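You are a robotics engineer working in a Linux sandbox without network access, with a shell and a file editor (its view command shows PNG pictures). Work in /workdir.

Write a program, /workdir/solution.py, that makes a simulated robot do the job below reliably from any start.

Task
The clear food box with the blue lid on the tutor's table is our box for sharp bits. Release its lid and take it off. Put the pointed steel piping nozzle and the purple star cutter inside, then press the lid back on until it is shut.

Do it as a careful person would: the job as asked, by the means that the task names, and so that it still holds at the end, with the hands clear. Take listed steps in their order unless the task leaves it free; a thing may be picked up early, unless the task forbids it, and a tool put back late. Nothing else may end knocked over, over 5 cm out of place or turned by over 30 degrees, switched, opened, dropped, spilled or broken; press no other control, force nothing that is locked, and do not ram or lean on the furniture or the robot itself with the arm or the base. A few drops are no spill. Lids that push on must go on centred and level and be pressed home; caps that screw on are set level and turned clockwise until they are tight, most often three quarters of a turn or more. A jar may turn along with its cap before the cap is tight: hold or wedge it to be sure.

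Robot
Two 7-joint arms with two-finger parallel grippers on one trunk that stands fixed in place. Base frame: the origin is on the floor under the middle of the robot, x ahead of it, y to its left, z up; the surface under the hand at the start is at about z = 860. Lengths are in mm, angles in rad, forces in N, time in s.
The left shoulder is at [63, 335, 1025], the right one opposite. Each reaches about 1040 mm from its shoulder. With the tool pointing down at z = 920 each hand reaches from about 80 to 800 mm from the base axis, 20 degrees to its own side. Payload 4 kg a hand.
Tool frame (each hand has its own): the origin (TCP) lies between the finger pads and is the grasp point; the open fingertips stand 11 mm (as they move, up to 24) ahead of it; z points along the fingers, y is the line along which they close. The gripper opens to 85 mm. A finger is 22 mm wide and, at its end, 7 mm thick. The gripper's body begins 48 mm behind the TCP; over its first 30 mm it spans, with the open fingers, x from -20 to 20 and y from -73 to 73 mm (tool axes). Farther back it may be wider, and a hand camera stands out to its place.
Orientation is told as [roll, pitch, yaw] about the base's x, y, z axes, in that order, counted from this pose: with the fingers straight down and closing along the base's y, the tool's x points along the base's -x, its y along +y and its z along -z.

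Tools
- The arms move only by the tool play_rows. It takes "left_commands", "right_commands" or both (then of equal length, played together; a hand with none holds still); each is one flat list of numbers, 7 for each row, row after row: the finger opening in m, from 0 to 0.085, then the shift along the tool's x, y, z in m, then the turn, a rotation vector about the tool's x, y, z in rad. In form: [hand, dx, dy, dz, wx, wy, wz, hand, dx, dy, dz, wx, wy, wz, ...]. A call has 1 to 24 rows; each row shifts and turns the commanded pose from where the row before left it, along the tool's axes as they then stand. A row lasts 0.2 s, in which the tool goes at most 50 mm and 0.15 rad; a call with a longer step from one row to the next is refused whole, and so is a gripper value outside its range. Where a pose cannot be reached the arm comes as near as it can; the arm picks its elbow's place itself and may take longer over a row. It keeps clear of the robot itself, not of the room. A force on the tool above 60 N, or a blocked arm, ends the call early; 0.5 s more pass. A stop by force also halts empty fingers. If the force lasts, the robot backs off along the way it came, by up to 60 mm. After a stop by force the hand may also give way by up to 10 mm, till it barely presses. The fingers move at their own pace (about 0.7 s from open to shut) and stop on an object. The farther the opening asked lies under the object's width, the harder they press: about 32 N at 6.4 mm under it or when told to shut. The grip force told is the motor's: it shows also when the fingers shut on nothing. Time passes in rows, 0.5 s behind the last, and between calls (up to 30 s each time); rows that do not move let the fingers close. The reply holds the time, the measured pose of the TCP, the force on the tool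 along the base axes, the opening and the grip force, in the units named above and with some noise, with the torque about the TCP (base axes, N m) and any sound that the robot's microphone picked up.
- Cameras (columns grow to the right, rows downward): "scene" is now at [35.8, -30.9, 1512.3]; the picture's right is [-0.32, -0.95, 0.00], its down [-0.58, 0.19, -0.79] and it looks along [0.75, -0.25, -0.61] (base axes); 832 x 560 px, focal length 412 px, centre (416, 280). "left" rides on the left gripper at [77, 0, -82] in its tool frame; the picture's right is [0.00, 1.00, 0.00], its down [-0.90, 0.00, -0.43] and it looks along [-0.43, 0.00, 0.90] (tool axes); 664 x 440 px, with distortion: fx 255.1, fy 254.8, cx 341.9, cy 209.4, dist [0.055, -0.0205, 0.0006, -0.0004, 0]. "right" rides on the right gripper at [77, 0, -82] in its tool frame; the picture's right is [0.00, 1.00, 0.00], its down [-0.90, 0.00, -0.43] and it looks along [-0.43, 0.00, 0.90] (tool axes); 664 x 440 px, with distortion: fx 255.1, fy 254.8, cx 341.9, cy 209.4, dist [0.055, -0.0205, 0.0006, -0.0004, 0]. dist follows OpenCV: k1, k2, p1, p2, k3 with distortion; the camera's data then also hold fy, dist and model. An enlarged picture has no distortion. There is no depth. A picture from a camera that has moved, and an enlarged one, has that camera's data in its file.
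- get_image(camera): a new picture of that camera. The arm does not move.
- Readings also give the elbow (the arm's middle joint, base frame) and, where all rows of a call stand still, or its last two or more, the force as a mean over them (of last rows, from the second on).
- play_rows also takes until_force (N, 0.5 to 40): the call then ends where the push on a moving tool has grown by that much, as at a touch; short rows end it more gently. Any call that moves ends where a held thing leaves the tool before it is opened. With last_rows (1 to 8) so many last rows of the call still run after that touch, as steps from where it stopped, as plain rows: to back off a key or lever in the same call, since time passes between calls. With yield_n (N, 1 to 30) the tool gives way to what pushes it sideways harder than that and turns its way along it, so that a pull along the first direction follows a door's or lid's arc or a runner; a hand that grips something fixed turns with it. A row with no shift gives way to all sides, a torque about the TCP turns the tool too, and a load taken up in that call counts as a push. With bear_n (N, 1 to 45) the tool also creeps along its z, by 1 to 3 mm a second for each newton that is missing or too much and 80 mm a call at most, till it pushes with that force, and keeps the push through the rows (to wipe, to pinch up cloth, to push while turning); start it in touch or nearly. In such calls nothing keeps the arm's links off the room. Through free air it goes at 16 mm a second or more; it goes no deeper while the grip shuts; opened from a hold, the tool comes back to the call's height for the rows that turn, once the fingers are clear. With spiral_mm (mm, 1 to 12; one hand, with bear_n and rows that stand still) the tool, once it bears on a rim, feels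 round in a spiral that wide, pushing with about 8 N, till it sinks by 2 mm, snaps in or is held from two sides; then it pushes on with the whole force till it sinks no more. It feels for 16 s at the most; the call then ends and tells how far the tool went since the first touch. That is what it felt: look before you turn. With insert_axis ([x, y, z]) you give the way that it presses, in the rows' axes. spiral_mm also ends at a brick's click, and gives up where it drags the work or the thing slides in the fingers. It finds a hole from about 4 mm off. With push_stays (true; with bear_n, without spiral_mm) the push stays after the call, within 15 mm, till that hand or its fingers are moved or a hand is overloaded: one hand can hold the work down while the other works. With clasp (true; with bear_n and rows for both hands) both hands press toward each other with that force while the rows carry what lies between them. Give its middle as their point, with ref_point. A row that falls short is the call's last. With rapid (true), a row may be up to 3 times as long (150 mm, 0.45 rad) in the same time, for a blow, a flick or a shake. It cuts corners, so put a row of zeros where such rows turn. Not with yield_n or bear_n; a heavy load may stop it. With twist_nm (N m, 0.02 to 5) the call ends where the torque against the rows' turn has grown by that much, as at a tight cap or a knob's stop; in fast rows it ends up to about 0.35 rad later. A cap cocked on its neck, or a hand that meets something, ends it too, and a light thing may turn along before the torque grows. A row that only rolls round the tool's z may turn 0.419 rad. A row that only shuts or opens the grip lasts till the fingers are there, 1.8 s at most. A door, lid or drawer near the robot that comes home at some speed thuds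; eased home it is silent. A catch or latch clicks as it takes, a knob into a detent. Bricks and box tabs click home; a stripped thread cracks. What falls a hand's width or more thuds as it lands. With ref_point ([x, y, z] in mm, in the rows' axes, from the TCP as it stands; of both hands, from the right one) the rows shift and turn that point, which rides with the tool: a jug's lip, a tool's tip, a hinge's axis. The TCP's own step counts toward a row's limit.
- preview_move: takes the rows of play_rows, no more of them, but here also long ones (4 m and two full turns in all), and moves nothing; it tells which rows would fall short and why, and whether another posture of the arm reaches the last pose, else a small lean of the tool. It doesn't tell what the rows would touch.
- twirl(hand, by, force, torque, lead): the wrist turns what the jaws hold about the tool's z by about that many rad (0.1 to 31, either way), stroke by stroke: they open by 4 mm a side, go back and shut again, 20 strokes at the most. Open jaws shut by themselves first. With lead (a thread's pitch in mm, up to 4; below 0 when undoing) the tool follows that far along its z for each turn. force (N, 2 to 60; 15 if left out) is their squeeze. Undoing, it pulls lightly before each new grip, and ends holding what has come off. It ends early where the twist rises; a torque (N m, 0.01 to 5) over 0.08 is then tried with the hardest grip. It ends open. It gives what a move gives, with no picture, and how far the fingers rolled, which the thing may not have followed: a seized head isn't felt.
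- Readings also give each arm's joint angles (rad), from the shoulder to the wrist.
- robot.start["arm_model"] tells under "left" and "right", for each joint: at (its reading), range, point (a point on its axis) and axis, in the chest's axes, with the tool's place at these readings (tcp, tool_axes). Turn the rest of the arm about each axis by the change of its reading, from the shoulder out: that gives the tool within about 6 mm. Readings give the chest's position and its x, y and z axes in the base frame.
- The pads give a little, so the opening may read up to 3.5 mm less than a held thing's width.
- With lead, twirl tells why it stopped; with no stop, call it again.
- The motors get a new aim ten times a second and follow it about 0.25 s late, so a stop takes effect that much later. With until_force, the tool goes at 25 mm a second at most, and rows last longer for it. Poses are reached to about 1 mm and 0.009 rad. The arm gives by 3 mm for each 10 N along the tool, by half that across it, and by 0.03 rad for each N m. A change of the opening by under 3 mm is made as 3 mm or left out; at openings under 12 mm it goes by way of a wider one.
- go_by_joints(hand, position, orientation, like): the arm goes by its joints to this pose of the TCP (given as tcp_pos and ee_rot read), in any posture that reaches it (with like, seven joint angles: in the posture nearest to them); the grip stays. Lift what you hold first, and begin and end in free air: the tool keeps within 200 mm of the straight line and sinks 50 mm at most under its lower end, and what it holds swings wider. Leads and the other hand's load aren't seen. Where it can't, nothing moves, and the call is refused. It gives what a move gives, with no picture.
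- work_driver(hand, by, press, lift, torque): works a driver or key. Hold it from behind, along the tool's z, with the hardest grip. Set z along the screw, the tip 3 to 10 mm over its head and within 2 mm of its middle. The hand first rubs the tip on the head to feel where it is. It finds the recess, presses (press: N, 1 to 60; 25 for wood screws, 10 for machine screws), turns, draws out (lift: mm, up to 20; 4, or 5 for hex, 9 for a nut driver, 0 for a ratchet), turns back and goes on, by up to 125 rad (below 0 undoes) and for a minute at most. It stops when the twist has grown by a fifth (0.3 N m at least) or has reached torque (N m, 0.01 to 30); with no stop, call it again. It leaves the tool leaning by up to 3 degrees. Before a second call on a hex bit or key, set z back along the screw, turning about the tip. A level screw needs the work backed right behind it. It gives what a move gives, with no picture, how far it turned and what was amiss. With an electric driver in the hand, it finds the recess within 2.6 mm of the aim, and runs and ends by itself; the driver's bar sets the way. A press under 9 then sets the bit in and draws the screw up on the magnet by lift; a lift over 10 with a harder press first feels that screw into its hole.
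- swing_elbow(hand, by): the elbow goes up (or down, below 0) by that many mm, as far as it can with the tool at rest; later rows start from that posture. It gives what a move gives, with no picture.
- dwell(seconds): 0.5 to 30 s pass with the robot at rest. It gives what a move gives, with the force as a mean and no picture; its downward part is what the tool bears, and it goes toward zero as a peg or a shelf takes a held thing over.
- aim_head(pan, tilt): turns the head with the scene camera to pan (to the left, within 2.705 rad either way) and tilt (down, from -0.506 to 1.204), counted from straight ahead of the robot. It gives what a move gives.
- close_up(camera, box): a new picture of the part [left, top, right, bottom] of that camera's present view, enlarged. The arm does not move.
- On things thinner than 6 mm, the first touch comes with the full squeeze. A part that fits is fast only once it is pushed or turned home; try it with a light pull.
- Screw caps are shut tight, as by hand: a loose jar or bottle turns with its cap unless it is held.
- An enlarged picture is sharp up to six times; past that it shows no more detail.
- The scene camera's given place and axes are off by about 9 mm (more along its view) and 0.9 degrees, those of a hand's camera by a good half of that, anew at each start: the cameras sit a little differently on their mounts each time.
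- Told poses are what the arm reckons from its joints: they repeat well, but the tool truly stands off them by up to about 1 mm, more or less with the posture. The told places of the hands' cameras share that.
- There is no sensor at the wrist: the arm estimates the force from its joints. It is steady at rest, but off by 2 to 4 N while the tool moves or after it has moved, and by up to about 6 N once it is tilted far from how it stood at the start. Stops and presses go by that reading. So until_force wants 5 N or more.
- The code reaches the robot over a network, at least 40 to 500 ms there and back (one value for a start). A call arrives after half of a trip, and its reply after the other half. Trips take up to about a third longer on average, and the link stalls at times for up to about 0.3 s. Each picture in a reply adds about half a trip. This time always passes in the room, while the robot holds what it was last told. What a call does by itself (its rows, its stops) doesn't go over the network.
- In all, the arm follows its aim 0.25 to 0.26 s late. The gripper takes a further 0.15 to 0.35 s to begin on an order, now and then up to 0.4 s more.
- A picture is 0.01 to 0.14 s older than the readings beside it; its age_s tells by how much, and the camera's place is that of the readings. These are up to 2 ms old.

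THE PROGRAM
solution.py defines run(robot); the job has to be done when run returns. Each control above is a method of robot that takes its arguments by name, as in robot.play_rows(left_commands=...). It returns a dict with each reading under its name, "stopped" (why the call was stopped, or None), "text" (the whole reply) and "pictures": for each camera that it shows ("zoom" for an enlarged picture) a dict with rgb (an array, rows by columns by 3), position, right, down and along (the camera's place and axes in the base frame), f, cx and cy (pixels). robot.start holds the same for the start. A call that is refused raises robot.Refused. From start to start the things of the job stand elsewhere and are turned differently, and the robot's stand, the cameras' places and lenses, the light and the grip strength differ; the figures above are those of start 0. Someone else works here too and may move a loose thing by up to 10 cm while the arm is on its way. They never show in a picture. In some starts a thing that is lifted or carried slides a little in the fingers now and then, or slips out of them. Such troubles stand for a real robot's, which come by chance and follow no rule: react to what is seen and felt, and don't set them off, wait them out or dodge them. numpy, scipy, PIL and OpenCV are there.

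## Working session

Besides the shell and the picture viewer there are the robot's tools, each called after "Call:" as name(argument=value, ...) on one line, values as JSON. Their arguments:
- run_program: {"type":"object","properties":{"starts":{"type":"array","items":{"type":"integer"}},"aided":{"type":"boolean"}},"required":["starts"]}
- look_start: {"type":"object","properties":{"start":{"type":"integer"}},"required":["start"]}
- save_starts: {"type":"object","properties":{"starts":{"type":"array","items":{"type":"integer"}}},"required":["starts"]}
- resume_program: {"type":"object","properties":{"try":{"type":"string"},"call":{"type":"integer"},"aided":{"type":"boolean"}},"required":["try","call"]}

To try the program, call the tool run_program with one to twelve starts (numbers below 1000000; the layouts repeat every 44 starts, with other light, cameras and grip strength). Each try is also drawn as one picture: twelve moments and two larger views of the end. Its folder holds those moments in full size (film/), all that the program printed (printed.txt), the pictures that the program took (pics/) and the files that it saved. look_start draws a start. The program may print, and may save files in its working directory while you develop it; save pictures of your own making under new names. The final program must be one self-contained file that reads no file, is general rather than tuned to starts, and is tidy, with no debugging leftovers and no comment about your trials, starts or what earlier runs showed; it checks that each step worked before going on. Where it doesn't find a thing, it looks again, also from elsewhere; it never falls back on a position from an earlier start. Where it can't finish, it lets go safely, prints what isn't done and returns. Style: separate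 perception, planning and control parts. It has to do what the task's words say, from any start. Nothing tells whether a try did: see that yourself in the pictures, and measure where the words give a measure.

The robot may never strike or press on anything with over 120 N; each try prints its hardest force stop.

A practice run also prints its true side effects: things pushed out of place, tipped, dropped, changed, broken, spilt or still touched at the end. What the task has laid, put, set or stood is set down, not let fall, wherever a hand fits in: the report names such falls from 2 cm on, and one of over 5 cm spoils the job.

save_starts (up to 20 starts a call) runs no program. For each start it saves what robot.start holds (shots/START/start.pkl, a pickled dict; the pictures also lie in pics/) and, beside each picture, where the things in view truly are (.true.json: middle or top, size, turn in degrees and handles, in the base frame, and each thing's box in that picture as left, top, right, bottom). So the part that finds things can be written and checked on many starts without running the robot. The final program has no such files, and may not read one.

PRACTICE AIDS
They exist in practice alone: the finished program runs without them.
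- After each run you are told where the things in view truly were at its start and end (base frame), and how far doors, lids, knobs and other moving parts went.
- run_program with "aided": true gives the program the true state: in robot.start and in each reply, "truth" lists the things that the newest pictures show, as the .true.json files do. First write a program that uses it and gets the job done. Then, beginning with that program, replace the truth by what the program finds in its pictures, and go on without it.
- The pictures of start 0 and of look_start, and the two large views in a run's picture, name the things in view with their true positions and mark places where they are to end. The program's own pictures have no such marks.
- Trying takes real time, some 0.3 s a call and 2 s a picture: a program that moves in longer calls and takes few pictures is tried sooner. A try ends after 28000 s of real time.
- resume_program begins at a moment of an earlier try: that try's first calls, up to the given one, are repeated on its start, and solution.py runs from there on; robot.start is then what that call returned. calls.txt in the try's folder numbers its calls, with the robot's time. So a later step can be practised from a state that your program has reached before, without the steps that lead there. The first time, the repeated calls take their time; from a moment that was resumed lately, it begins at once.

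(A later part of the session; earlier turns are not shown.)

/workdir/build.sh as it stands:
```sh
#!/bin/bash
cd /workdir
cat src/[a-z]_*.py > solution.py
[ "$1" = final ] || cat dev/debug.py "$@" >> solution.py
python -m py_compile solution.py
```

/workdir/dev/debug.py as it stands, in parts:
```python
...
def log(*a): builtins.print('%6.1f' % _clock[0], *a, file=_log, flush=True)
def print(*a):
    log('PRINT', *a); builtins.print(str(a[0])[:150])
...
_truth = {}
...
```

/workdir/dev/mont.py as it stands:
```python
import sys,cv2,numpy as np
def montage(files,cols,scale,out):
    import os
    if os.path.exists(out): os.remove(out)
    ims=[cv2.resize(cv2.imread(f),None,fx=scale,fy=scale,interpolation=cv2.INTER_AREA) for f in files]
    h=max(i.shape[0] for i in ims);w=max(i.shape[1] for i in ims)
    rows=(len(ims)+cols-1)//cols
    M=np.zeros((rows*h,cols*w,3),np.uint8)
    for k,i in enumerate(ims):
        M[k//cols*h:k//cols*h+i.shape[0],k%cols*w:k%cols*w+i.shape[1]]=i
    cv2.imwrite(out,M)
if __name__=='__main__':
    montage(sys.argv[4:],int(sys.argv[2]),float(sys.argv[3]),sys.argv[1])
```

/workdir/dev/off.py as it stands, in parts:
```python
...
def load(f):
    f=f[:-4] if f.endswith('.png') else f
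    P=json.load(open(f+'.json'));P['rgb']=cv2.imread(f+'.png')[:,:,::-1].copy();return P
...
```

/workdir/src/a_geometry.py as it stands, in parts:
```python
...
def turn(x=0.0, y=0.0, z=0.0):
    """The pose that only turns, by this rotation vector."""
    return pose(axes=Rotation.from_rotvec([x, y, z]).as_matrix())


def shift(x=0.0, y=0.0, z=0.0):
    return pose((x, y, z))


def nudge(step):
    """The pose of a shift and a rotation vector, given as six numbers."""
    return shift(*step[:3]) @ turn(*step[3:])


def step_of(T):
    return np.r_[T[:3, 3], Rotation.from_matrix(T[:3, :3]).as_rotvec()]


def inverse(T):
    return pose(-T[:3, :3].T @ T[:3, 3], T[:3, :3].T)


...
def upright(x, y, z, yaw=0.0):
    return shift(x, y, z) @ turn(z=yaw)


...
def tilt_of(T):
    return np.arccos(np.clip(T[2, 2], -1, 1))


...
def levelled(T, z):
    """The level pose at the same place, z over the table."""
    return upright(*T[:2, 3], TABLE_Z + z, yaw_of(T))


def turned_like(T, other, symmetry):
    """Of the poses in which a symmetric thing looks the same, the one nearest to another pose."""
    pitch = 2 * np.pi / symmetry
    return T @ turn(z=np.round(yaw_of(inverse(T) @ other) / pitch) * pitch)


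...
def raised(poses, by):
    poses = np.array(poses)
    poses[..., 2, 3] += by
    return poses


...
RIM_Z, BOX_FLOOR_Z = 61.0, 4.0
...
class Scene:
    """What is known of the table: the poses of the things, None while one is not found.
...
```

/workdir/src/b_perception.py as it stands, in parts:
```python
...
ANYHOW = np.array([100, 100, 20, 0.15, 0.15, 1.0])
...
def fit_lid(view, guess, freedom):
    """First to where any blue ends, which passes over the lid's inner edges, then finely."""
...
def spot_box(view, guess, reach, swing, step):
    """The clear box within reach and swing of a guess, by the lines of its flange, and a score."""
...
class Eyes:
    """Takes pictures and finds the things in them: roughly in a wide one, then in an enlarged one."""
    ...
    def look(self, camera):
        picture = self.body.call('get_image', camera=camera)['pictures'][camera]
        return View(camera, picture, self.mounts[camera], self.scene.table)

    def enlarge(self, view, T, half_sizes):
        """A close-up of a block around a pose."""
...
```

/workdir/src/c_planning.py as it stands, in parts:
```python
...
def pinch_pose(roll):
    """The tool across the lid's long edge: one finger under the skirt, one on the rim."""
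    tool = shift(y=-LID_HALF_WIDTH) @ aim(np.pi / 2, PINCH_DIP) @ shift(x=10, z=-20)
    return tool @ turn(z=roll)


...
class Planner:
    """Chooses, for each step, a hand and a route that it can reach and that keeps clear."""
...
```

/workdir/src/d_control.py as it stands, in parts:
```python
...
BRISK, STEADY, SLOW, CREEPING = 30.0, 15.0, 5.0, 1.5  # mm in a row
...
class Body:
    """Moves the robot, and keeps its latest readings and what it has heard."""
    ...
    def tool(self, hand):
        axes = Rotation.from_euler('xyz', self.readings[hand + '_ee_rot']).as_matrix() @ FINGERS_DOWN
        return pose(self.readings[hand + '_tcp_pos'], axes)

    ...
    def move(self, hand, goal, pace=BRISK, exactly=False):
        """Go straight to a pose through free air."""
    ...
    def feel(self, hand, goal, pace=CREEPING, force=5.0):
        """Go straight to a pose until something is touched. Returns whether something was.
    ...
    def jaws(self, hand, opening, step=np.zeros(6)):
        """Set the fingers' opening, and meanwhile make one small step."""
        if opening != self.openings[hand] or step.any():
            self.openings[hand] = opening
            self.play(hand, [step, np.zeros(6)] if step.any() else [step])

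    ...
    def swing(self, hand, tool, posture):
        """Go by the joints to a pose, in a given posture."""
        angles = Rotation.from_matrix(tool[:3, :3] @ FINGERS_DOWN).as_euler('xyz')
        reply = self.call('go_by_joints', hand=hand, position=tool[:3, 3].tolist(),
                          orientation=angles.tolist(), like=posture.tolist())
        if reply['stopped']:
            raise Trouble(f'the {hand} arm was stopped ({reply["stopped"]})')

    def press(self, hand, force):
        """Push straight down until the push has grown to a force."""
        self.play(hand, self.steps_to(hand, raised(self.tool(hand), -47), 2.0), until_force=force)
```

```bash
cd /workdir && echo == 3; grep -v 'go_b' runs/022_start3/log.txt | cut -c1-170 | awk '/take_lid #196/{f=1} f' | head -52 | grep -v 'fit '; echo == 7;  grep -v 'go_b\|fit ' runs/022_start7/log.txt | cut -c1-170 | awk '/let_go #184/{f=1} f' | sed -n 4,50p
```

```text
== 3
 319.7 >> take_lid #196
 327.8  -  plan left cost 2.0 (658.1 69.1 870.0 y-69.8 t0.0) [0.9, 0.74, -0.5, 1.42, 1.34, 1.21, -0.32] [0.92, 0.73, -0.46, 1.42, 1.32, 1.19, -0.32]
 327.8  =  lid left (633.4 -154.3 918.2 y-91.1 t8.6)  truth ([633.0, -155.0, 926.0], 89.0, 9, 328)
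 330.0    #201 play l 5  [560.7, -153.1, 956.9] [-0.817, 0.009, 1.547] F [-0.2, 0.0, -2.3] gap 28.9  
 331.5    #202 play l 1  [559.9, -152.0, 956.8] [-0.818, 0.009, 1.547] F [-1.6, -0.2, -3.1] gap 28.9  
 335.1    #203 play l 15  [578.2, -153.0, 949.9] [-0.828, 0.007, 1.555] F [-1.7, -2.1, -1.9] gap 28.9  
 336.5    #204 play l 1  [579.0, -152.9, 949.1] [-0.828, 0.007, 1.555] F [-2.1, -1.5, -0.3] gap 0.0  
 336.5 PRINT Trouble: the left fingers shut to 0 mm instead of 20.
 336.5 >> let_go #204
 339.9    #205 play l 14  [531.6, -151.7, 992.8] [-0.828, 0.007, 1.555] F [-1.5, -1.5, -1.8] gap 0.0  
 340.9    #206 play l 2  [531.5, -151.8, 1023.6] [-0.826, 0.007, 1.555] F [-2.2, -1.3, -2.8] gap 0.0  
 346.4 >> survey #208
 346.4  =  lid scene (660.0 -154.1 915.4 y-86.3 t10.7)  truth ([658.0, -154.0, 924.0], 93.0, 15, 341)
 346.4 >> park_lid #210
 346.4 >> take_lid #210
 349.6    #211 play l 1  [357.7, 579.2, 1221.0] [-0.001, 0.143, -2.441] F [-0.2, 2.0, -1.2] gap 28.9  
 360.4  -  plan left cost 1.9 (727.4 32.9 870.0 y-86.3 t0.0) [0.86, 0.79, -0.5, 1.2, -1.94, -1.25, -0.12] [0.87, 0.78, -0.48, 1.21, -1.95, -1.24, -0.13]
 360.4  =  lid left (658.7 -154.1 915.3 y-87.9 t14.5)  truth ([658.0, -154.0, 924.0], 93.0, 15, 360)
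 362.6    #217 play l 5  [589.3, -155.2, 961.5] [0.712, -0.005, -1.534] F [-1.6, 0.1, -2.3] gap 28.9  
 363.4    #218 play l 1  [590.1, -156.7, 961.9] [0.714, -0.005, -1.535] F [-1.0, 0.2, -0.4] gap 28.9  
 367.0    #219 play l 15  [609.1, -156.4, 952.3] [0.719, -0.012, -1.534] F [0.0, -0.9, -0.9] gap 28.9  
 368.1    #220 play l 1  [609.3, -156.2, 952.2] [0.719, -0.01, -1.534] F [0.5, -0.2, -2.0] gap 20.4  
 369.3    #221 play l 3  [609.3, -155.9, 964.8] [0.717, -0.012, -1.534] F [-1.3, -1.3, -2.8] gap 20.4  
 369.3 >> lay_lid_down left #221
 369.3  =  in hand [-0.3  1.3 -3.  -3.2 -0.6  0. ] (662.8 -154.1 927.6 y-87.7 t17.7) ([663.0, -154.0, 936.0], 92.0, 18, 369)
 370.7    #223 play l 2  [609.0, -156.3, 980.9] [0.717, -0.012, -1.534] F [-0.8, -0.5, -3.6] gap 20.4  
 374.1    #224 play l 14  [664.5, 29.8, 963.3] [1.026, 0.011, -1.531] F [-3.0, -1.6, -3.9] gap 20.4  
 375.7    #225 play l 4  [665.7, 29.9, 903.4] [1.031, 0.011, -1.527] F [-0.6, -0.6, -3.6] gap 20.4  
 378.4    #226 play l 11 {'until_force': 5.0} [665.8, 30.5, 889.5] [1.028, 0.004, -1.536] F [-1.4, -1.2, 0.1] gap 20.4  
 379.4    #227 play l 2  [668.0, 30.3, 891.6] [1.023, 0.009, -1.536] F [0.4, -1.0, -1.4] gap 28.9  
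 381.0    #228 play l 5  [647.4, 29.6, 892.5] [1.021, 0.009, -1.536] F [-2.2, -0.1, -1.5] gap 28.9  
 382.6    #229 play l 5  [583.5, 26.7, 931.2] [1.021, 0.009, -1.536] F [-0.8, -0.7, -3.1] gap 28.9  
 393.4 >> survey #233
 393.4  =  lid scene (735.1 35.5 870.0 y-88.2 t0.0)  truth ([726.0, 33.0, 878.0], 92.0, 0, 388)
 393.4  =  box scene (630.4 -154.5 860.0 y89.4 t0.0)  truth ([629.0, -155.0, 890.0], 90.0, 0, 393)
 393.4 >> put_lid_on #237
 397.5    #238 play l 1  [358.2, 579.4, 1221.5] [0.0, 0.14, -2.445] F [0.2, 0.7, -1.8] gap 85.2  
 403.0  -  plan left cost 0.2 None [0.75, 0.71, -0.0, 1.02, 0.11, 1.01, -0.27] [0.74, 0.71, -0.03, 1.01, 0.14, 1.01, -0.29]
 403.0  =  box left (629.6 -155.5 860.0 y90.0 t0.0)  truth ([629.0, -155.0, 890.0], 90.0, 0, 403)
 403.0 >> take_lid #242
 406.2    #243 play l 1  [595.5, -134.1, 1012.0] [-0.005, 0.422, 2.618] F [-0.2, 1.1, -0.1] gap 28.9  
 413.4  -  plan left cost 1.8 (629.6 -155.5 913.0 y-90.0 t0.0) [0.49, 0.68, -0.5, 1.94, -1.3, -0.97, -0.77] [0.51, 0.67, -0.46, 1.94, -1.3, -0.95, -0.77]
 413.4  =  lid left (694.6 61.2 887.6 y-85.7 t6.3)  truth ([726.0, 33.0, 878.0], 92.0, 0, 413)
 414.6    #247 play l 1  [592.6, 31.1, 933.7] [0.97, 0.002, -1.539] F [-1.5, -1.5, -2.5] gap 28.9  
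 416.4  -  plan left cost 0.6 (629.6 -155.5 913.0 y-90.0 t0.0) [0.49, 0.53, -0.5, 1.91, -1.62, -0.91, -0.51] [0.51, 0.53, -0.48, 1.92, -1.61, -0.91, -0.52]
== 7
 336.9 >> survey #188
 336.9  =  lid scene (556.0 205.6 870.0 y-49.8 t0.0)  truth ([558.0, 204.0, 878.0], 130.0, 0, 334)
 336.9  =  box scene (663.0 31.4 860.0 y89.4 t0.0)  truth ([662.0, 30.0, 890.0], 90.0, 0, 337)
 336.9 >> put_lid_on #192
 341.5    #193 play l 1  [357.8, 579.5, 1221.2] [-0.002, 0.143, -2.441] F [2.0, -0.9, 0.1] gap 85.0  
 346.9  -  plan left cost 0.2 None [0.6, 0.57, -0.0, 1.28, 0.28, 0.96, -0.72] [0.59, 0.56, -0.01, 1.28, 0.29, 0.96, -0.72]
 346.9  =  box left (663.2 31.2 860.0 y89.7 t0.0)  truth ([662.0, 30.0, 890.0], 90.0, 0, 347)
 346.9 >> take_lid #197
 350.3    #198 play l 1  [621.8, 31.7, 1012.6] [0.004, 0.419, -3.141] F [1.9, 0.0, 0.4] gap 29.0  
 354.8  -  plan left cost 1.9 (663.2 31.2 913.0 y-90.3 t0.0) [0.76, 0.69, -0.5, 1.89, 1.2, 1.47, -1.06] [0.78, 0.69, -0.48, 1.9, 1.19, 1.45, -1.06]
 354.8  =  lid left (559.4 205.5 870.0 y-50.4 t0.0)  truth ([558.0, 204.0, 878.0], 130.0, 0, 355)
 357.6    #203 play l 6  [499.6, 156.4, 897.0] [-0.972, 0.0, 2.262] F [2.1, -2.6, 0.9] gap 29.0  
 358.6    #204 play l 1  [499.5, 156.3, 898.3] [-0.972, 0.0, 2.262] F [1.7, -1.7, 0.2] gap 29.0  
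 361.7    #205 play l 13 {'until_force': 5.0} [498.8, 155.9, 891.2] [-0.965, 0.0, 2.262] F [2.5, -0.1, 2.3] gap 29.0 STOP stopped in row 12 (left hand): the force on the 
 363.3    #206 play l 6 {'until_force': 5.0} [499.0, 155.4, 890.3] [-0.963, 0.0, 2.262] F [2.7, 0.8, 1.6] gap 29.0 STOP stopped in row 4 (left hand): the force on the too
 364.2    #207 play l 1  [499.7, 155.5, 891.7] [-0.974, -0.002, 2.262] F [1.1, -1.0, 1.8] gap 29.0  
 365.1    #208 play l 1  [499.7, 155.5, 891.7] [-0.974, -0.002, 2.262] F [0.9, -1.0, 2.2] gap 28.7  
 368.7    #209 play l 14  [515.0, 169.5, 891.5] [-0.965, 0.005, 2.262] F [-0.1, -2.7, 3.2] gap 29.0  
 370.2    #210 play l 1  [515.0, 169.6, 890.4] [-0.965, 0.004, 2.262] F [2.5, -2.5, 0.8] gap 20.3  
 371.5    #211 play l 3  [515.0, 169.4, 902.9] [-0.965, 0.005, 2.264] F [0.7, -1.7, -0.7] gap 20.3  
 371.5  =  in hand [ 1.8 -0.1  0.9  0.1  0.8  0.5] (562.1 206.1 883.9 y-49.8 t0.6) ([560.0, 205.0, 892.0], 130.0, 1, 372)
 373.6    #213 play l 5  [515.5, 169.7, 962.8] [-0.964, 0.005, 2.264] F [2.0, -0.5, -0.2] gap 20.3  
 376.5    #214 play l 11  [603.7, 34.3, 962.1] [-0.969, 0.009, 1.56] F [2.3, -1.8, -0.6] gap 20.3  
 376.5  =  in hand [-1.  -0.3  0.4 -0.5 -0.3 -0.2] (663.1 32.6 943.7 y-90.3 t0.6) ([661.0, 32.0, 952.0], 90.0, 1, 376)
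 378.4    #216 play l 4  [613.1, 32.1, 974.1] [-0.78, 0.008, 1.558] F [2.5, -1.1, -0.4] gap 20.3  
 379.3    #217 play l 1  [611.8, 33.7, 972.5] [-0.78, 0.007, 1.558] F [3.0, -0.9, 0.1] gap 20.3  
 382.6    #218 play l 13 {'until_force': 5.0} [613.6, 31.4, 954.0] [-0.782, 0.012, 1.566] F [1.5, -1.5, 0.5] gap 20.3  
 384.4    #219 play l 5  [607.7, 32.6, 953.5] [-0.782, 0.01, 1.564] F [2.3, -1.4, 0.0] gap 20.3  
 386.3    #220 play l 13 {'until_force': 5.0} [606.1, 32.5, 947.9] [-0.84, 0.014, 1.564] F [1.1, -0.2, 1.5] gap 20.3 STOP stopped in row 6 (left hand): the force on the t
 388.0    #221 play l 9 {'until_force': 5.0} [605.8, 32.2, 947.7] [-0.883, 0.007, 1.562] F [1.6, -1.6, 0.5] gap 20.3 STOP stopped in row 5 (left hand): the force on the t
 389.1    #222 play l 2  [609.0, 32.9, 951.2] [-0.892, 0.007, 1.564] F [1.5, -1.7, 2.1] gap 28.7  
 390.8    #223 play l 5  [587.9, 32.6, 950.6] [-0.892, 0.009, 1.562] F [2.3, -0.2, 0.7] gap 28.7  
 392.5    #224 play l 5  [529.9, 34.3, 998.1] [-0.895, 0.009, 1.56] F [1.3, -1.2, 0.0] gap 28.7  
 398.9 >> survey #226
 398.9  =  lid scene (660.6 32.6 917.4 y-90.1 t9.2)  truth ([663.0, 31.0, 926.0], 90.0, 10, 392)
 398.9 >> park_lid #228
 398.9 >> take_lid #228
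 402.5    #229 play r 1  [358.4, -579.5, 1220.8] [-0.002, 0.141, 2.442] F [0.9, 1.0, -2.7] gap 28.7  
 408.3  -  plan right cost 1.9 (664.8 241.7 870.0 y-70.0 t0.0) [0.63, 0.51, -0.5, 1.73, 1.29, 0.95, -0.28] [0.66, 0.51, -0.47, 1.73, 1.28, 0.94, -0.28]
 408.3  =  lid right (661.7 32.5 917.0 y-90.3 t9.3)  truth ([663.0, 31.0, 926.0], 90.0, 10, 408)
 410.9    #234 play r 5  [589.3, 32.9, 957.5] [0.806, -0.003, -1.573] F [-1.2, 0.7, -1.1] gap 28.7  
 411.8    #235 play r 1  [589.1, 32.8, 957.2] [0.806, -0.003, -1.573] F [-1.1, 0.6, -0.9] gap 28.7  
 415.5    #236 play r 15  [607.8, 33.0, 949.1] [0.806, -0.012, -1.581] F [-0.3, 0.2, -0.1] gap 28.7  
 417.1    #237 play r 1  [607.9, 32.7, 948.8] [0.806, -0.012, -1.581] F [0.5, 0.2, -0.8] gap 0.0 STOP stopped in row 1 (right hand): the held thing left the tool; the com
 417.1 PRINT Trouble: the right hand lost what it held.
 417.1 >> let_go #237
 420.6    #238 play r 14  [560.6, 33.7, 993.6] [0.806, -0.012, -1.58] F [-1.2, 0.5, -2.3] gap 14.7  
```

```bash
cd /workdir && grep -n 'get_image\|close_up' runs/022_start7/calls.txt | sed -n '/^22[0-9]:\|^23[0-9]:\|^21[0-9]:/p' | cut -c1-120; ls runs/022_start7/pics | grep png | tr '\n' ' ' | cut -c 1000-; echo; ls runs/022_start3/pics | grep png | tr '\n' ' ' | cut -c 900-
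```

```text
212:212 371.7 s get_image
215:215 376.7 s get_image
227:227 399.1 s get_image
228:228 399.8 s close_up
232:232 408.5 s get_image
233:233 409.1 s close_up
scene.png 201_zoom.png 202_zoom.png 203_zoom.png 207_left.png 208_zoom.png 213_left.png 214_zoom.png 219_scene.png 220_zoom.png 221_zoom.png 222_zoom.png 226_left.png 227_zoom.png 231_left.png 233_zoom.png 243_left.png 247_left.png 260_scene.png 261_zoom.png 265_right.png 266_zoom.png 276_scene.png 277_zoom.png 278_scene.png 279_zoom.png 282_left.png 283_zoom.png 287_scene.png 288_zoom.png 289_scene.png 290_zoom.png 291_scene.png 292_zoom.png 293_scene.png 294_zoom.png 

.png 185_zoom.png 186_zoom.png 187_zoom.png 191_left.png 192_zoom.png 197_left.png 198_zoom.png 209_left.png 212_left.png 225_scene.png 226_zoom.png 229_left.png 230_zoom.png 240_scene.png 241_zoom.png 246_left.png 247_zoom.png 254_left.png 267_scene.png 268_zoom.png 269_zoom.png 270_zoom.png 274_left.png 275_zoom.png 279_left.png 283_left.png 284_zoom.png 287_left.png 288_zoom.png 298_left.png 302_left.png 315_scene.png 316_zoom.png 319_right.png 320_zoom.png 330_scene.png 331_zoom.png 
```

```bash
cd /workdir && python dev/mont.py /tmp/m.png 2 0.9 runs/022_start7/pics/261_zoom.png runs/022_start7/pics/266_zoom.png runs/022_start3/pics/226_zoom.png runs/022_start3/pics/230_zoom.png; ls -la /tmp/m.png
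```

```text
-rw-r--r-- 1 agent agent 1549141 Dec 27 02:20 /tmp/m.png
```

View /tmp/m.png

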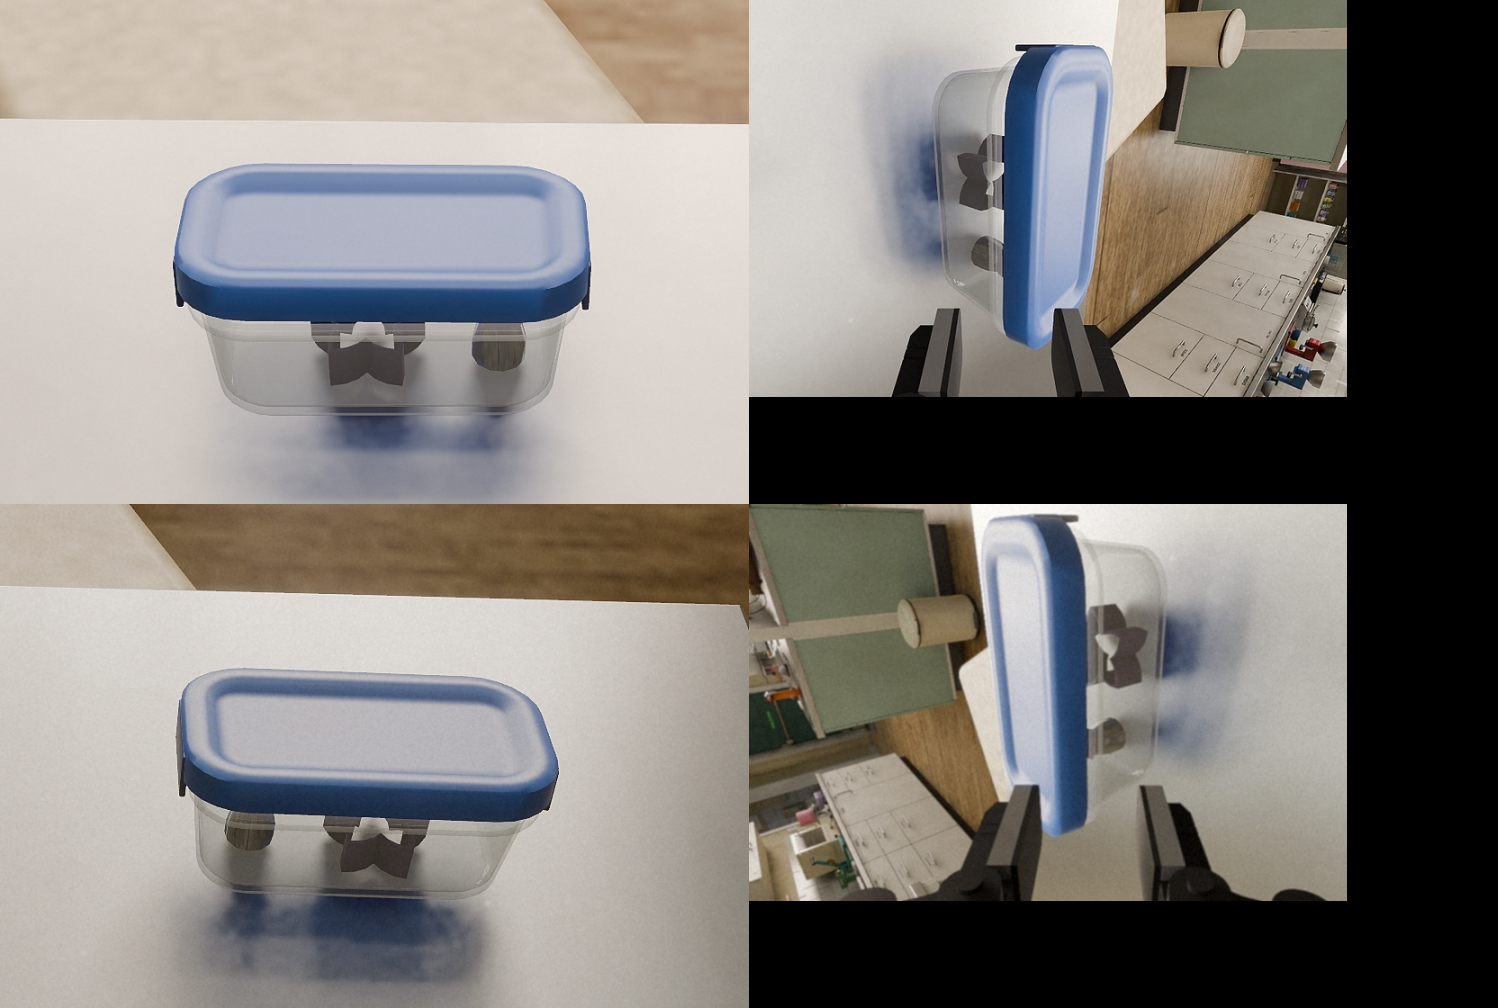

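```bash
cd /workdir && grep mount runs/022_start7/log.txt | cut -c1-100; cat > /tmp/exp.py <<'E'
def run(robot):
    body=Body(robot); hand='left'; body.openings[hand]=0
    S=Scene(table=upright(525,122,860)); eyes=Eyes(body,S)
    eyes.mounts[hand]=nudge(np.array(MOUNT)/[1,1,1,1000,1000,1000])
    grip=pinch_pose(-np.pi/2)
    grip=min((pinch_pose(r) for r in (-np.pi/2,np.pi/2)),key=lambda g:tilt_of(body.tool(hand)@inverse(g)))
    def held_now():
        s=fit_lid(eyes.look(hand),body.tool(hand)@inverse(grip),ANYHOW)
        return inverse(s.pose)@body.tool(hand)
    def box_now(guess):
        v=eyes.look('scene'); b,sc=spot_box(eyes.enlarge(v,raised(guess,RIM_Z),(94,58,0)),guess,14,0.05,0.5)
        return b
    held=held_now(); log('held',step_of(grip@inverse(held)))
    def hinged(seat,x,y,z,a): return seat@shift(x=x,y=46+y,z=z)@turn(x=-a)@shift(y=-46)@held
    def seat_now():
        eyes.look('scene'); c,yaw,_,_=_truth['box']
        return turned_like(upright(c[0],c[1],913,np.radians(yaw)),body.tool(hand)@inverse(held),2)
    def report(tag,seat):
        eyes.look('scene'); L=inverse(seat)@body.tool(hand)@inverse(held)
        builtins.print(tag,'lid',(step_of(L)*[1,1,1,57.3,57.3,57.3]).round(1),_truth['box'][:3],_truth['lid'][:3],flush=True)
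    seat=seat_now()
    body.move(hand,hinged(seat,0,3.5,22,0.2),SLOW,exactly=True)
    body.feel(hand,hinged(seat,0,3.5,2,0.2)); report('hooked',seat)
    body.move(hand,hinged(seat,0,-6,2,0.2),CREEPING); report('snug',seat)
    body.feel(hand,hinged(seat,0,-6,1.5,0.03)); report('low',seat)
    for x,y in [(6,-6),(-6,-6),(6,-6),(-6,-6),(0,-6),(0,6),(0,-6),(0,6),(0,-6)]:
        body.move(hand,hinged(seat,x,y,2,0.03),CREEPING); report('%d %d'%(x,y),seat)
E
M=$(grep mount runs/022_start7/log.txt | head -1 | sed 's/.*mount \[\([^]]*\)\].*/\1/' | xargs | tr ' ' ','); echo "MOUNT=[$M]" > /tmp/mount.py; cat /tmp/mount.py; ./build.sh /tmp/mount.py /tmp/exp.py
```

```text
  40.8  =  mount [ 0.1 -5.2  0.3  3.1 -1.1  1.3] (664.1 30.5 911.0 y89.8 t0.0) misfit 0.35 [1.0, 1.0
  64.7  =  mount [-2.5 -2.3 -3.8  0.4 -3.1 -2.4] (662.1 31.7 911.0 y90.3 t0.0) misfit 0.40 [1.0, 1.0
  68.8  =  mount [ 0.3  2.8  0.1  6.2  4.3 -9.6] (662.1 31.7 911.0 y90.3 t0.0) misfit 0.35 [1.0] ([6
MOUNT=[0.1,-5.2,0.3,3.1,-1.1,1.3]
```

Call:
resume_program(try="022_start7", call=214, aided=true)

```text
start 7: the program ran to its end; ended at 415 s after 29 calls; force stops 0; side effects: food box is still touched; food box/cap is still touched; picture: runs/023_start7/film.png
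truly, at the start (base frame, mm): food box middle [663.0, 30.0, 890.0], turned 90.0 degrees; used piping nozzle middle [387.0, 168.0, 881.0], turned 98.0 degrees; star cookie cutter middle [554.0, -207.0, 870.0], turned -24.0 degrees; right tutor socket switch middle [272.0, 127.0, 931.0], turned to -7.0 degrees (shut -7.0, open 7.0); left tutor socket switch middle [272.0, 83.0, 931.0], turned to -7.0 degrees (shut -7.0, open 7.0); plain cookie middle [443.0, -120.0, 864.0], turned 90.0 degrees; lid middle [663.0, 30.0, 919.0], turned 90.0 degrees
truly, at the end (base frame, mm): food box middle [655.0, 29.0, 890.0], turned 89.0 degrees; used piping nozzle middle [656.0, -22.0, 885.0], turned 130.0 degrees; star cookie cutter middle [659.0, 36.0, 874.0], turned -1.0 degrees; lid middle [654.0, 29.0, 926.0], turned 89.0 degrees; plain cookie middle [443.0, -120.0, 864.0], turned 90.0 degrees; left tutor socket switch middle [272.0, 83.0, 931.0], turned to -7.0 degrees (shut -7.0, open 7.0); right tutor socket switch middle [272.0, 127.0, 931.0], turned to -7.0 degrees (shut -7.0, open 7.0)
truly, parts that move: right tutor socket switch turns from -7 (shut) to 7 (open) degrees: -7 at the start, -7 to -7 on the way, -7 at the end; left tutor socket switch turns from -7 (shut) to 7 (open) degrees: -7 at the start, -7 to -7 on the way, -7 at the end
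hooked lid [ -0.3   4.1  10.7 -11.4   0.    0.3] ([662.0, 30.0, 890.0], 90.0, 0) ([665.0, 30.0, 932.0], 90.0, 12)
snug lid [  0.1  -5.5  11.8 -11.4  -0.2  -0.2] ([653.0, 29.0, 890.0], 90.0, 0) ([656.0, 29.0, 933.0], 90.0, 12)
low lid [-0.2 -4.7 10.6 -3.1 -0.  -0.1] ([655.0, 29.0, 890.0], 89.0, 0) ([655.0, 30.0, 932.0], 90.0, 3)
6 -6 lid [ 4.2 -3.6 11.1 -1.2  0.2  0.5] ([657.0, 24.0, 891.0], 90.0, 1) ([656.0, 25.0, 932.0], 90.0, 1)
-6 -6 lid [-2.2 -7.  -2.1 -1.9 -0.1 -0.5] ([653.0, 31.0, 890.0], 89.0, 0) ([653.0, 32.0, 921.0], 89.0, 1)
6 -6 lid [ 3.7 -5.9 -0.  -2.4 -0.2  0.3] ([654.0, 26.0, 890.0], 90.0, 0) ([654.0, 26.0, 923.0], 90.0, 1)
-6 -6 lid [-5.6 -6.6  2.9 -1.5 -0.2 -0.4] ([654.0, 35.0, 890.0], 89.0, 0) ([654.0, 35.0, 926.0], 89.0, 1)
0 -6 lid [-0.5 -5.5  3.5 -1.8  0.1  0.1] ([655.0, 30.0, 891.0], 90.0, 0) ([655.0, 30.0, 927.0], 90.0, 1)
0 6 lid [-0.   5.6  3.5 -1.7  0.1  0.1] ([666.0, 29.0, 890.0], 90.0, 0) ([666.0, 29.0, 926.0], 90.0, 1)
0 -6 lid [-0.3 -6.2  3.3 -1.7  0.1  0. ] ([654.0, 30.0, 890.0], 90.0, 0) ([654.0, 30.0, 926.0], 90.0, 1)
0 6 lid [-0.2  6.4  3.3 -1.9  0.2  0.1] ([667.0, 29.0, 890.0], 90.0, 0) ([667.0, 29.0, 926.0], 90.0, 1)
0 -6 lid [ 0.6 -6.   2.9 -1.7 -0.4 -0.4] ([655.0, 29.0, 890.0], 89.0, 0) ([654.0, 29.0, 926.0], 89.0, 1)
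```

```bash
cd /workdir && cut -c1-230 runs/023_start7/log.txt; ls runs/023_start7/pics runs/023_start7/film | grep png | tr '\n' ' '
```

```text
   0.0 held [ 0.8 -0.   0.7 -0.   0.   0. ]
 378.8    #3 play l 4  [612.0, 30.3, 974.3] [-0.78, 0.009, 1.564] F [1.4, 0.5, -0.1] gap 20.3  
 379.7    #4 play l 1  [610.8, 32.1, 973.8] [-0.78, 0.007, 1.562] F [1.7, -0.8, -0.1] gap 20.3  
 383.2    #5 play l 14 {'until_force': 5.0} [610.9, 31.3, 953.5] [-0.78, 0.009, 1.573] F [1.8, -0.6, -0.2] gap 20.3  
 385.8    #7 play l 7  [601.3, 31.5, 954.6] [-0.781, 0.014, 1.564] F [3.5, -2.5, 0.4] gap 20.3  
 388.4    #9 play l 13 {'until_force': 5.0} [598.9, 30.8, 946.4] [-0.869, 0.011, 1.566] F [1.6, -1.8, 0.1] gap 20.3 STOP stopped in row 8 (left hand): the force on the tool changed by as much as was asked; the c 
 390.4    #10 play l 8 {'until_force': 5.0} [598.4, 31.6, 945.1] [-0.925, 0.01, 1.564] F [1.7, -1.3, 1.3] gap 20.3 STOP stopped in row 6 (left hand): the force on the tool changed by as much as was asked; the c 
 393.2    #12 play l 8  [598.8, 26.5, 943.7] [-0.958, 0.005, 1.574] F [2.1, 2.7, 11.5] gap 20.3  
 396.0    #14 play l 9  [595.7, 34.0, 931.2] [-0.946, 0.01, 1.557] F [3.1, -2.8, 5.3] gap 20.3  
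 398.4    #16 play l 7  [596.9, 27.4, 933.8] [-0.937, 0.012, 1.571] F [2.9, -1.0, -0.9] gap 20.3  
 400.9    #18 play l 7  [595.9, 37.4, 935.8] [-0.953, 0.012, 1.559] F [3.4, -0.6, 0.8] gap 20.3  
 402.9    #20 play l 5  [597.1, 31.7, 936.7] [-0.948, 0.007, 1.567] F [2.1, 0.0, -1.9] gap 20.3  
 405.6    #22 play l 8  [608.2, 31.2, 936.6] [-0.949, 0.007, 1.567] F [2.6, -1.6, 0.4] gap 20.3  
 408.3    #24 play l 8  [596.4, 31.5, 936.4] [-0.949, 0.007, 1.566] F [2.2, -2.0, -0.8] gap 20.3  
 411.2    #26 play l 9  [609.0, 31.3, 936.5] [-0.947, 0.005, 1.567] F [1.4, -2.2, -0.2] gap 20.3  
 414.2    #28 play l 9  [596.6, 31.2, 936.0] [-0.949, 0.016, 1.559] F [3.5, 0.2, 0.5] gap 20.3  
00_0s.png 01_33s.png 02_71s.png 03_100s.png 04_132s.png 05_174s.png 06_245s.png 07_307s.png 08_377s.png 09_393s.png 10_409s.png 11_415s.png 251_left.png 252_scene.png 256_scene.png 258_scene.png 261_scene.png 263_scene.png 265_scene.png 267_scene.png 269_scene.png 271_scene.png 273_scene.png 275_scene.png 277_scene.png 279_scene.png 
```

```bash
cd /workdir && cat > /tmp/exp.py <<'E'
import pickle
def run(robot):
    st=dict(pickle.load(open('/workdir/shots/7/start.pkl','rb'))) if 'arm_model' not in robot.start else robot.start
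    builtins.print('arm_model' in robot.start)
    body=Body(robot); P=Planner(st,body.posture)
    S=Scene(table=upright(525,122,860)); eyes=Eyes(body,S)
    eyes.look('scene'); c,yaw,_,_=_truth['lid']
    S.lid=upright(c[0]-OFF,c[1],c[2]-6,np.radians(yaw)); S.box=levelled(S.lid,0)
    plan=P.press(S); hand=plan.hand
    body.jaws(hand,0)
    body.swing(hand,plan.poses[0],plan.postures[0])
    body.move(hand,plan.poses[1],STEADY)
    body.feel(hand,raised(plan.poses[2],-10))
    for f in (10,20,34):
        body.press(hand,f); eyes.look('scene')
        builtins.print(f,body.tool(hand)[:3,3],body.sounds,_truth['box'][:3],_truth['lid'][:3])
    body.move(hand,raised(body.tool(hand),30),SLOW); eyes.look('scene')
    builtins.print(_truth['box'][:3],_truth['lid'][:3])
E
echo "OFF=0" > /tmp/mount.py; ./build.sh /tmp/mount.py /tmp/exp.py
```

```text
(no output)
```

Call:
resume_program(try="022_start7", call=228, aided=true)

```text
start 7: the program crashed; ended at 400 s after 1 calls; force stops 0; side effects: none; picture: runs/024_start7/film.png
truly, at the start (base frame, mm): food box middle [663.0, 30.0, 890.0], turned 90.0 degrees; used piping nozzle middle [387.0, 168.0, 881.0], turned 98.0 degrees; star cookie cutter middle [554.0, -207.0, 870.0], turned -24.0 degrees; right tutor socket switch middle [272.0, 127.0, 931.0], turned to -7.0 degrees (shut -7.0, open 7.0); left tutor socket switch middle [272.0, 83.0, 931.0], turned to -7.0 degrees (shut -7.0, open 7.0); plain cookie middle [443.0, -120.0, 864.0], turned 90.0 degrees; lid middle [663.0, 30.0, 919.0], turned 90.0 degrees
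truly, at the end (base frame, mm): food box middle [658.0, 30.0, 890.0], turned 91.0 degrees; used piping nozzle middle [659.0, -18.0, 885.0], turned 130.0 degrees; star cookie cutter middle [661.0, 39.0, 874.0], turned 0.0 degrees; two-tier marbled cake middle [525.0, 485.0, 991.0], turned 90.0 degrees
truly, parts that move: right tutor socket switch turns from -7 (shut) to 7 (open) degrees: -7 at the start, -7 to -7 on the way, -7 at the end; left tutor socket switch turns from -7 (shut) to 7 (open) degrees: -7 at the start, -7 to -7 on the way, -7 at the end
True
Traceback (most recent call last):
  File "solution.py", line 1834, in run
    eyes.look('scene'); c,yaw,_,_=_truth['lid']
                                  ~~~~~~^^^^^^^
KeyError: 'lid'
```

```bash
cd /workdir && sed -i "s/eyes.look('scene'); c,yaw,_,_=_truth\['lid'\]/c,yaw=C,90/; s/body.press(hand,f); eyes.look('scene')/body.press(hand,f); eyes.look(hand)/; s/SLOW); eyes.look('scene')/SLOW); eyes.look(hand)/; s/_truth\['box'\]\[:3\],_truth\['lid'\]\[:3\]/_truth.get('box'),_truth.get('lid')/" /tmp/exp.py; echo "OFF=0;C=[662,31,926]" > /tmp/mount.py; ./build.sh /tmp/mount.py /tmp/exp.py
```

```text
(no output)
```

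Call:
resume_program(try="022_start7", call=228, aided=true)

```text
start 7: the program ran to its end; ended at 426 s after 13 calls; force stops 0; side effects: none; picture: runs/025_start7/film.png
truly, at the start (base frame, mm): food box middle [663.0, 30.0, 890.0], turned 90.0 degrees; used piping nozzle middle [387.0, 168.0, 881.0], turned 98.0 degrees; star cookie cutter middle [554.0, -207.0, 870.0], turned -24.0 degrees; right tutor socket switch middle [272.0, 127.0, 931.0], turned to -7.0 degrees (shut -7.0, open 7.0); left tutor socket switch middle [272.0, 83.0, 931.0], turned to -7.0 degrees (shut -7.0, open 7.0); plain cookie middle [443.0, -120.0, 864.0], turned 90.0 degrees; lid middle [663.0, 30.0, 919.0], turned 90.0 degrees
truly, at the end (base frame, mm): food box middle [658.0, 30.0, 890.0], turned 91.0 degrees; used piping nozzle middle [659.0, -19.0, 885.0], turned 130.0 degrees; star cookie cutter middle [662.0, 39.0, 874.0], turned 0.0 degrees; lid middle [666.0, 30.0, 925.0], turned 90.0 degrees; plain cookie middle [443.0, -120.0, 864.0], turned 90.0 degrees; left tutor socket switch middle [272.0, 83.0, 931.0], turned to -7.0 degrees (shut -7.0, open 7.0); right tutor socket switch middle [272.0, 127.0, 931.0], turned to -7.0 degrees (shut -7.0, open 7.0)
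truly, parts that move: right tutor socket switch turns from -7 (shut) to 7 (open) degrees: -7 at the start, -7 to -7 on the way, -7 at the end; left tutor socket switch turns from -7 (shut) to 7 (open) degrees: -7 at the start, -7 to -7 on the way, -7 at the end
True
10 [658.1  36.  957.7] [] ([658.0, 30.0, 890.0], 91.0, 0, 415) ([663.0, 31.0, 926.0], 90.0, 10, 415)
20 [658.5  36.2 957.4] [] ([658.0, 30.0, 890.0], 91.0, 0, 418) ([664.0, 31.0, 925.0], 90.0, 10, 418)
34 [661.1  35.2 957.4] [] ([658.0, 30.0, 890.0], 91.0, 0, 423) ([667.0, 30.0, 925.0], 90.0, 10, 423)
([658.0, 30.0, 890.0], 91.0, 0, 425) ([666.0, 30.0, 925.0], 90.0, 10, 425)
```

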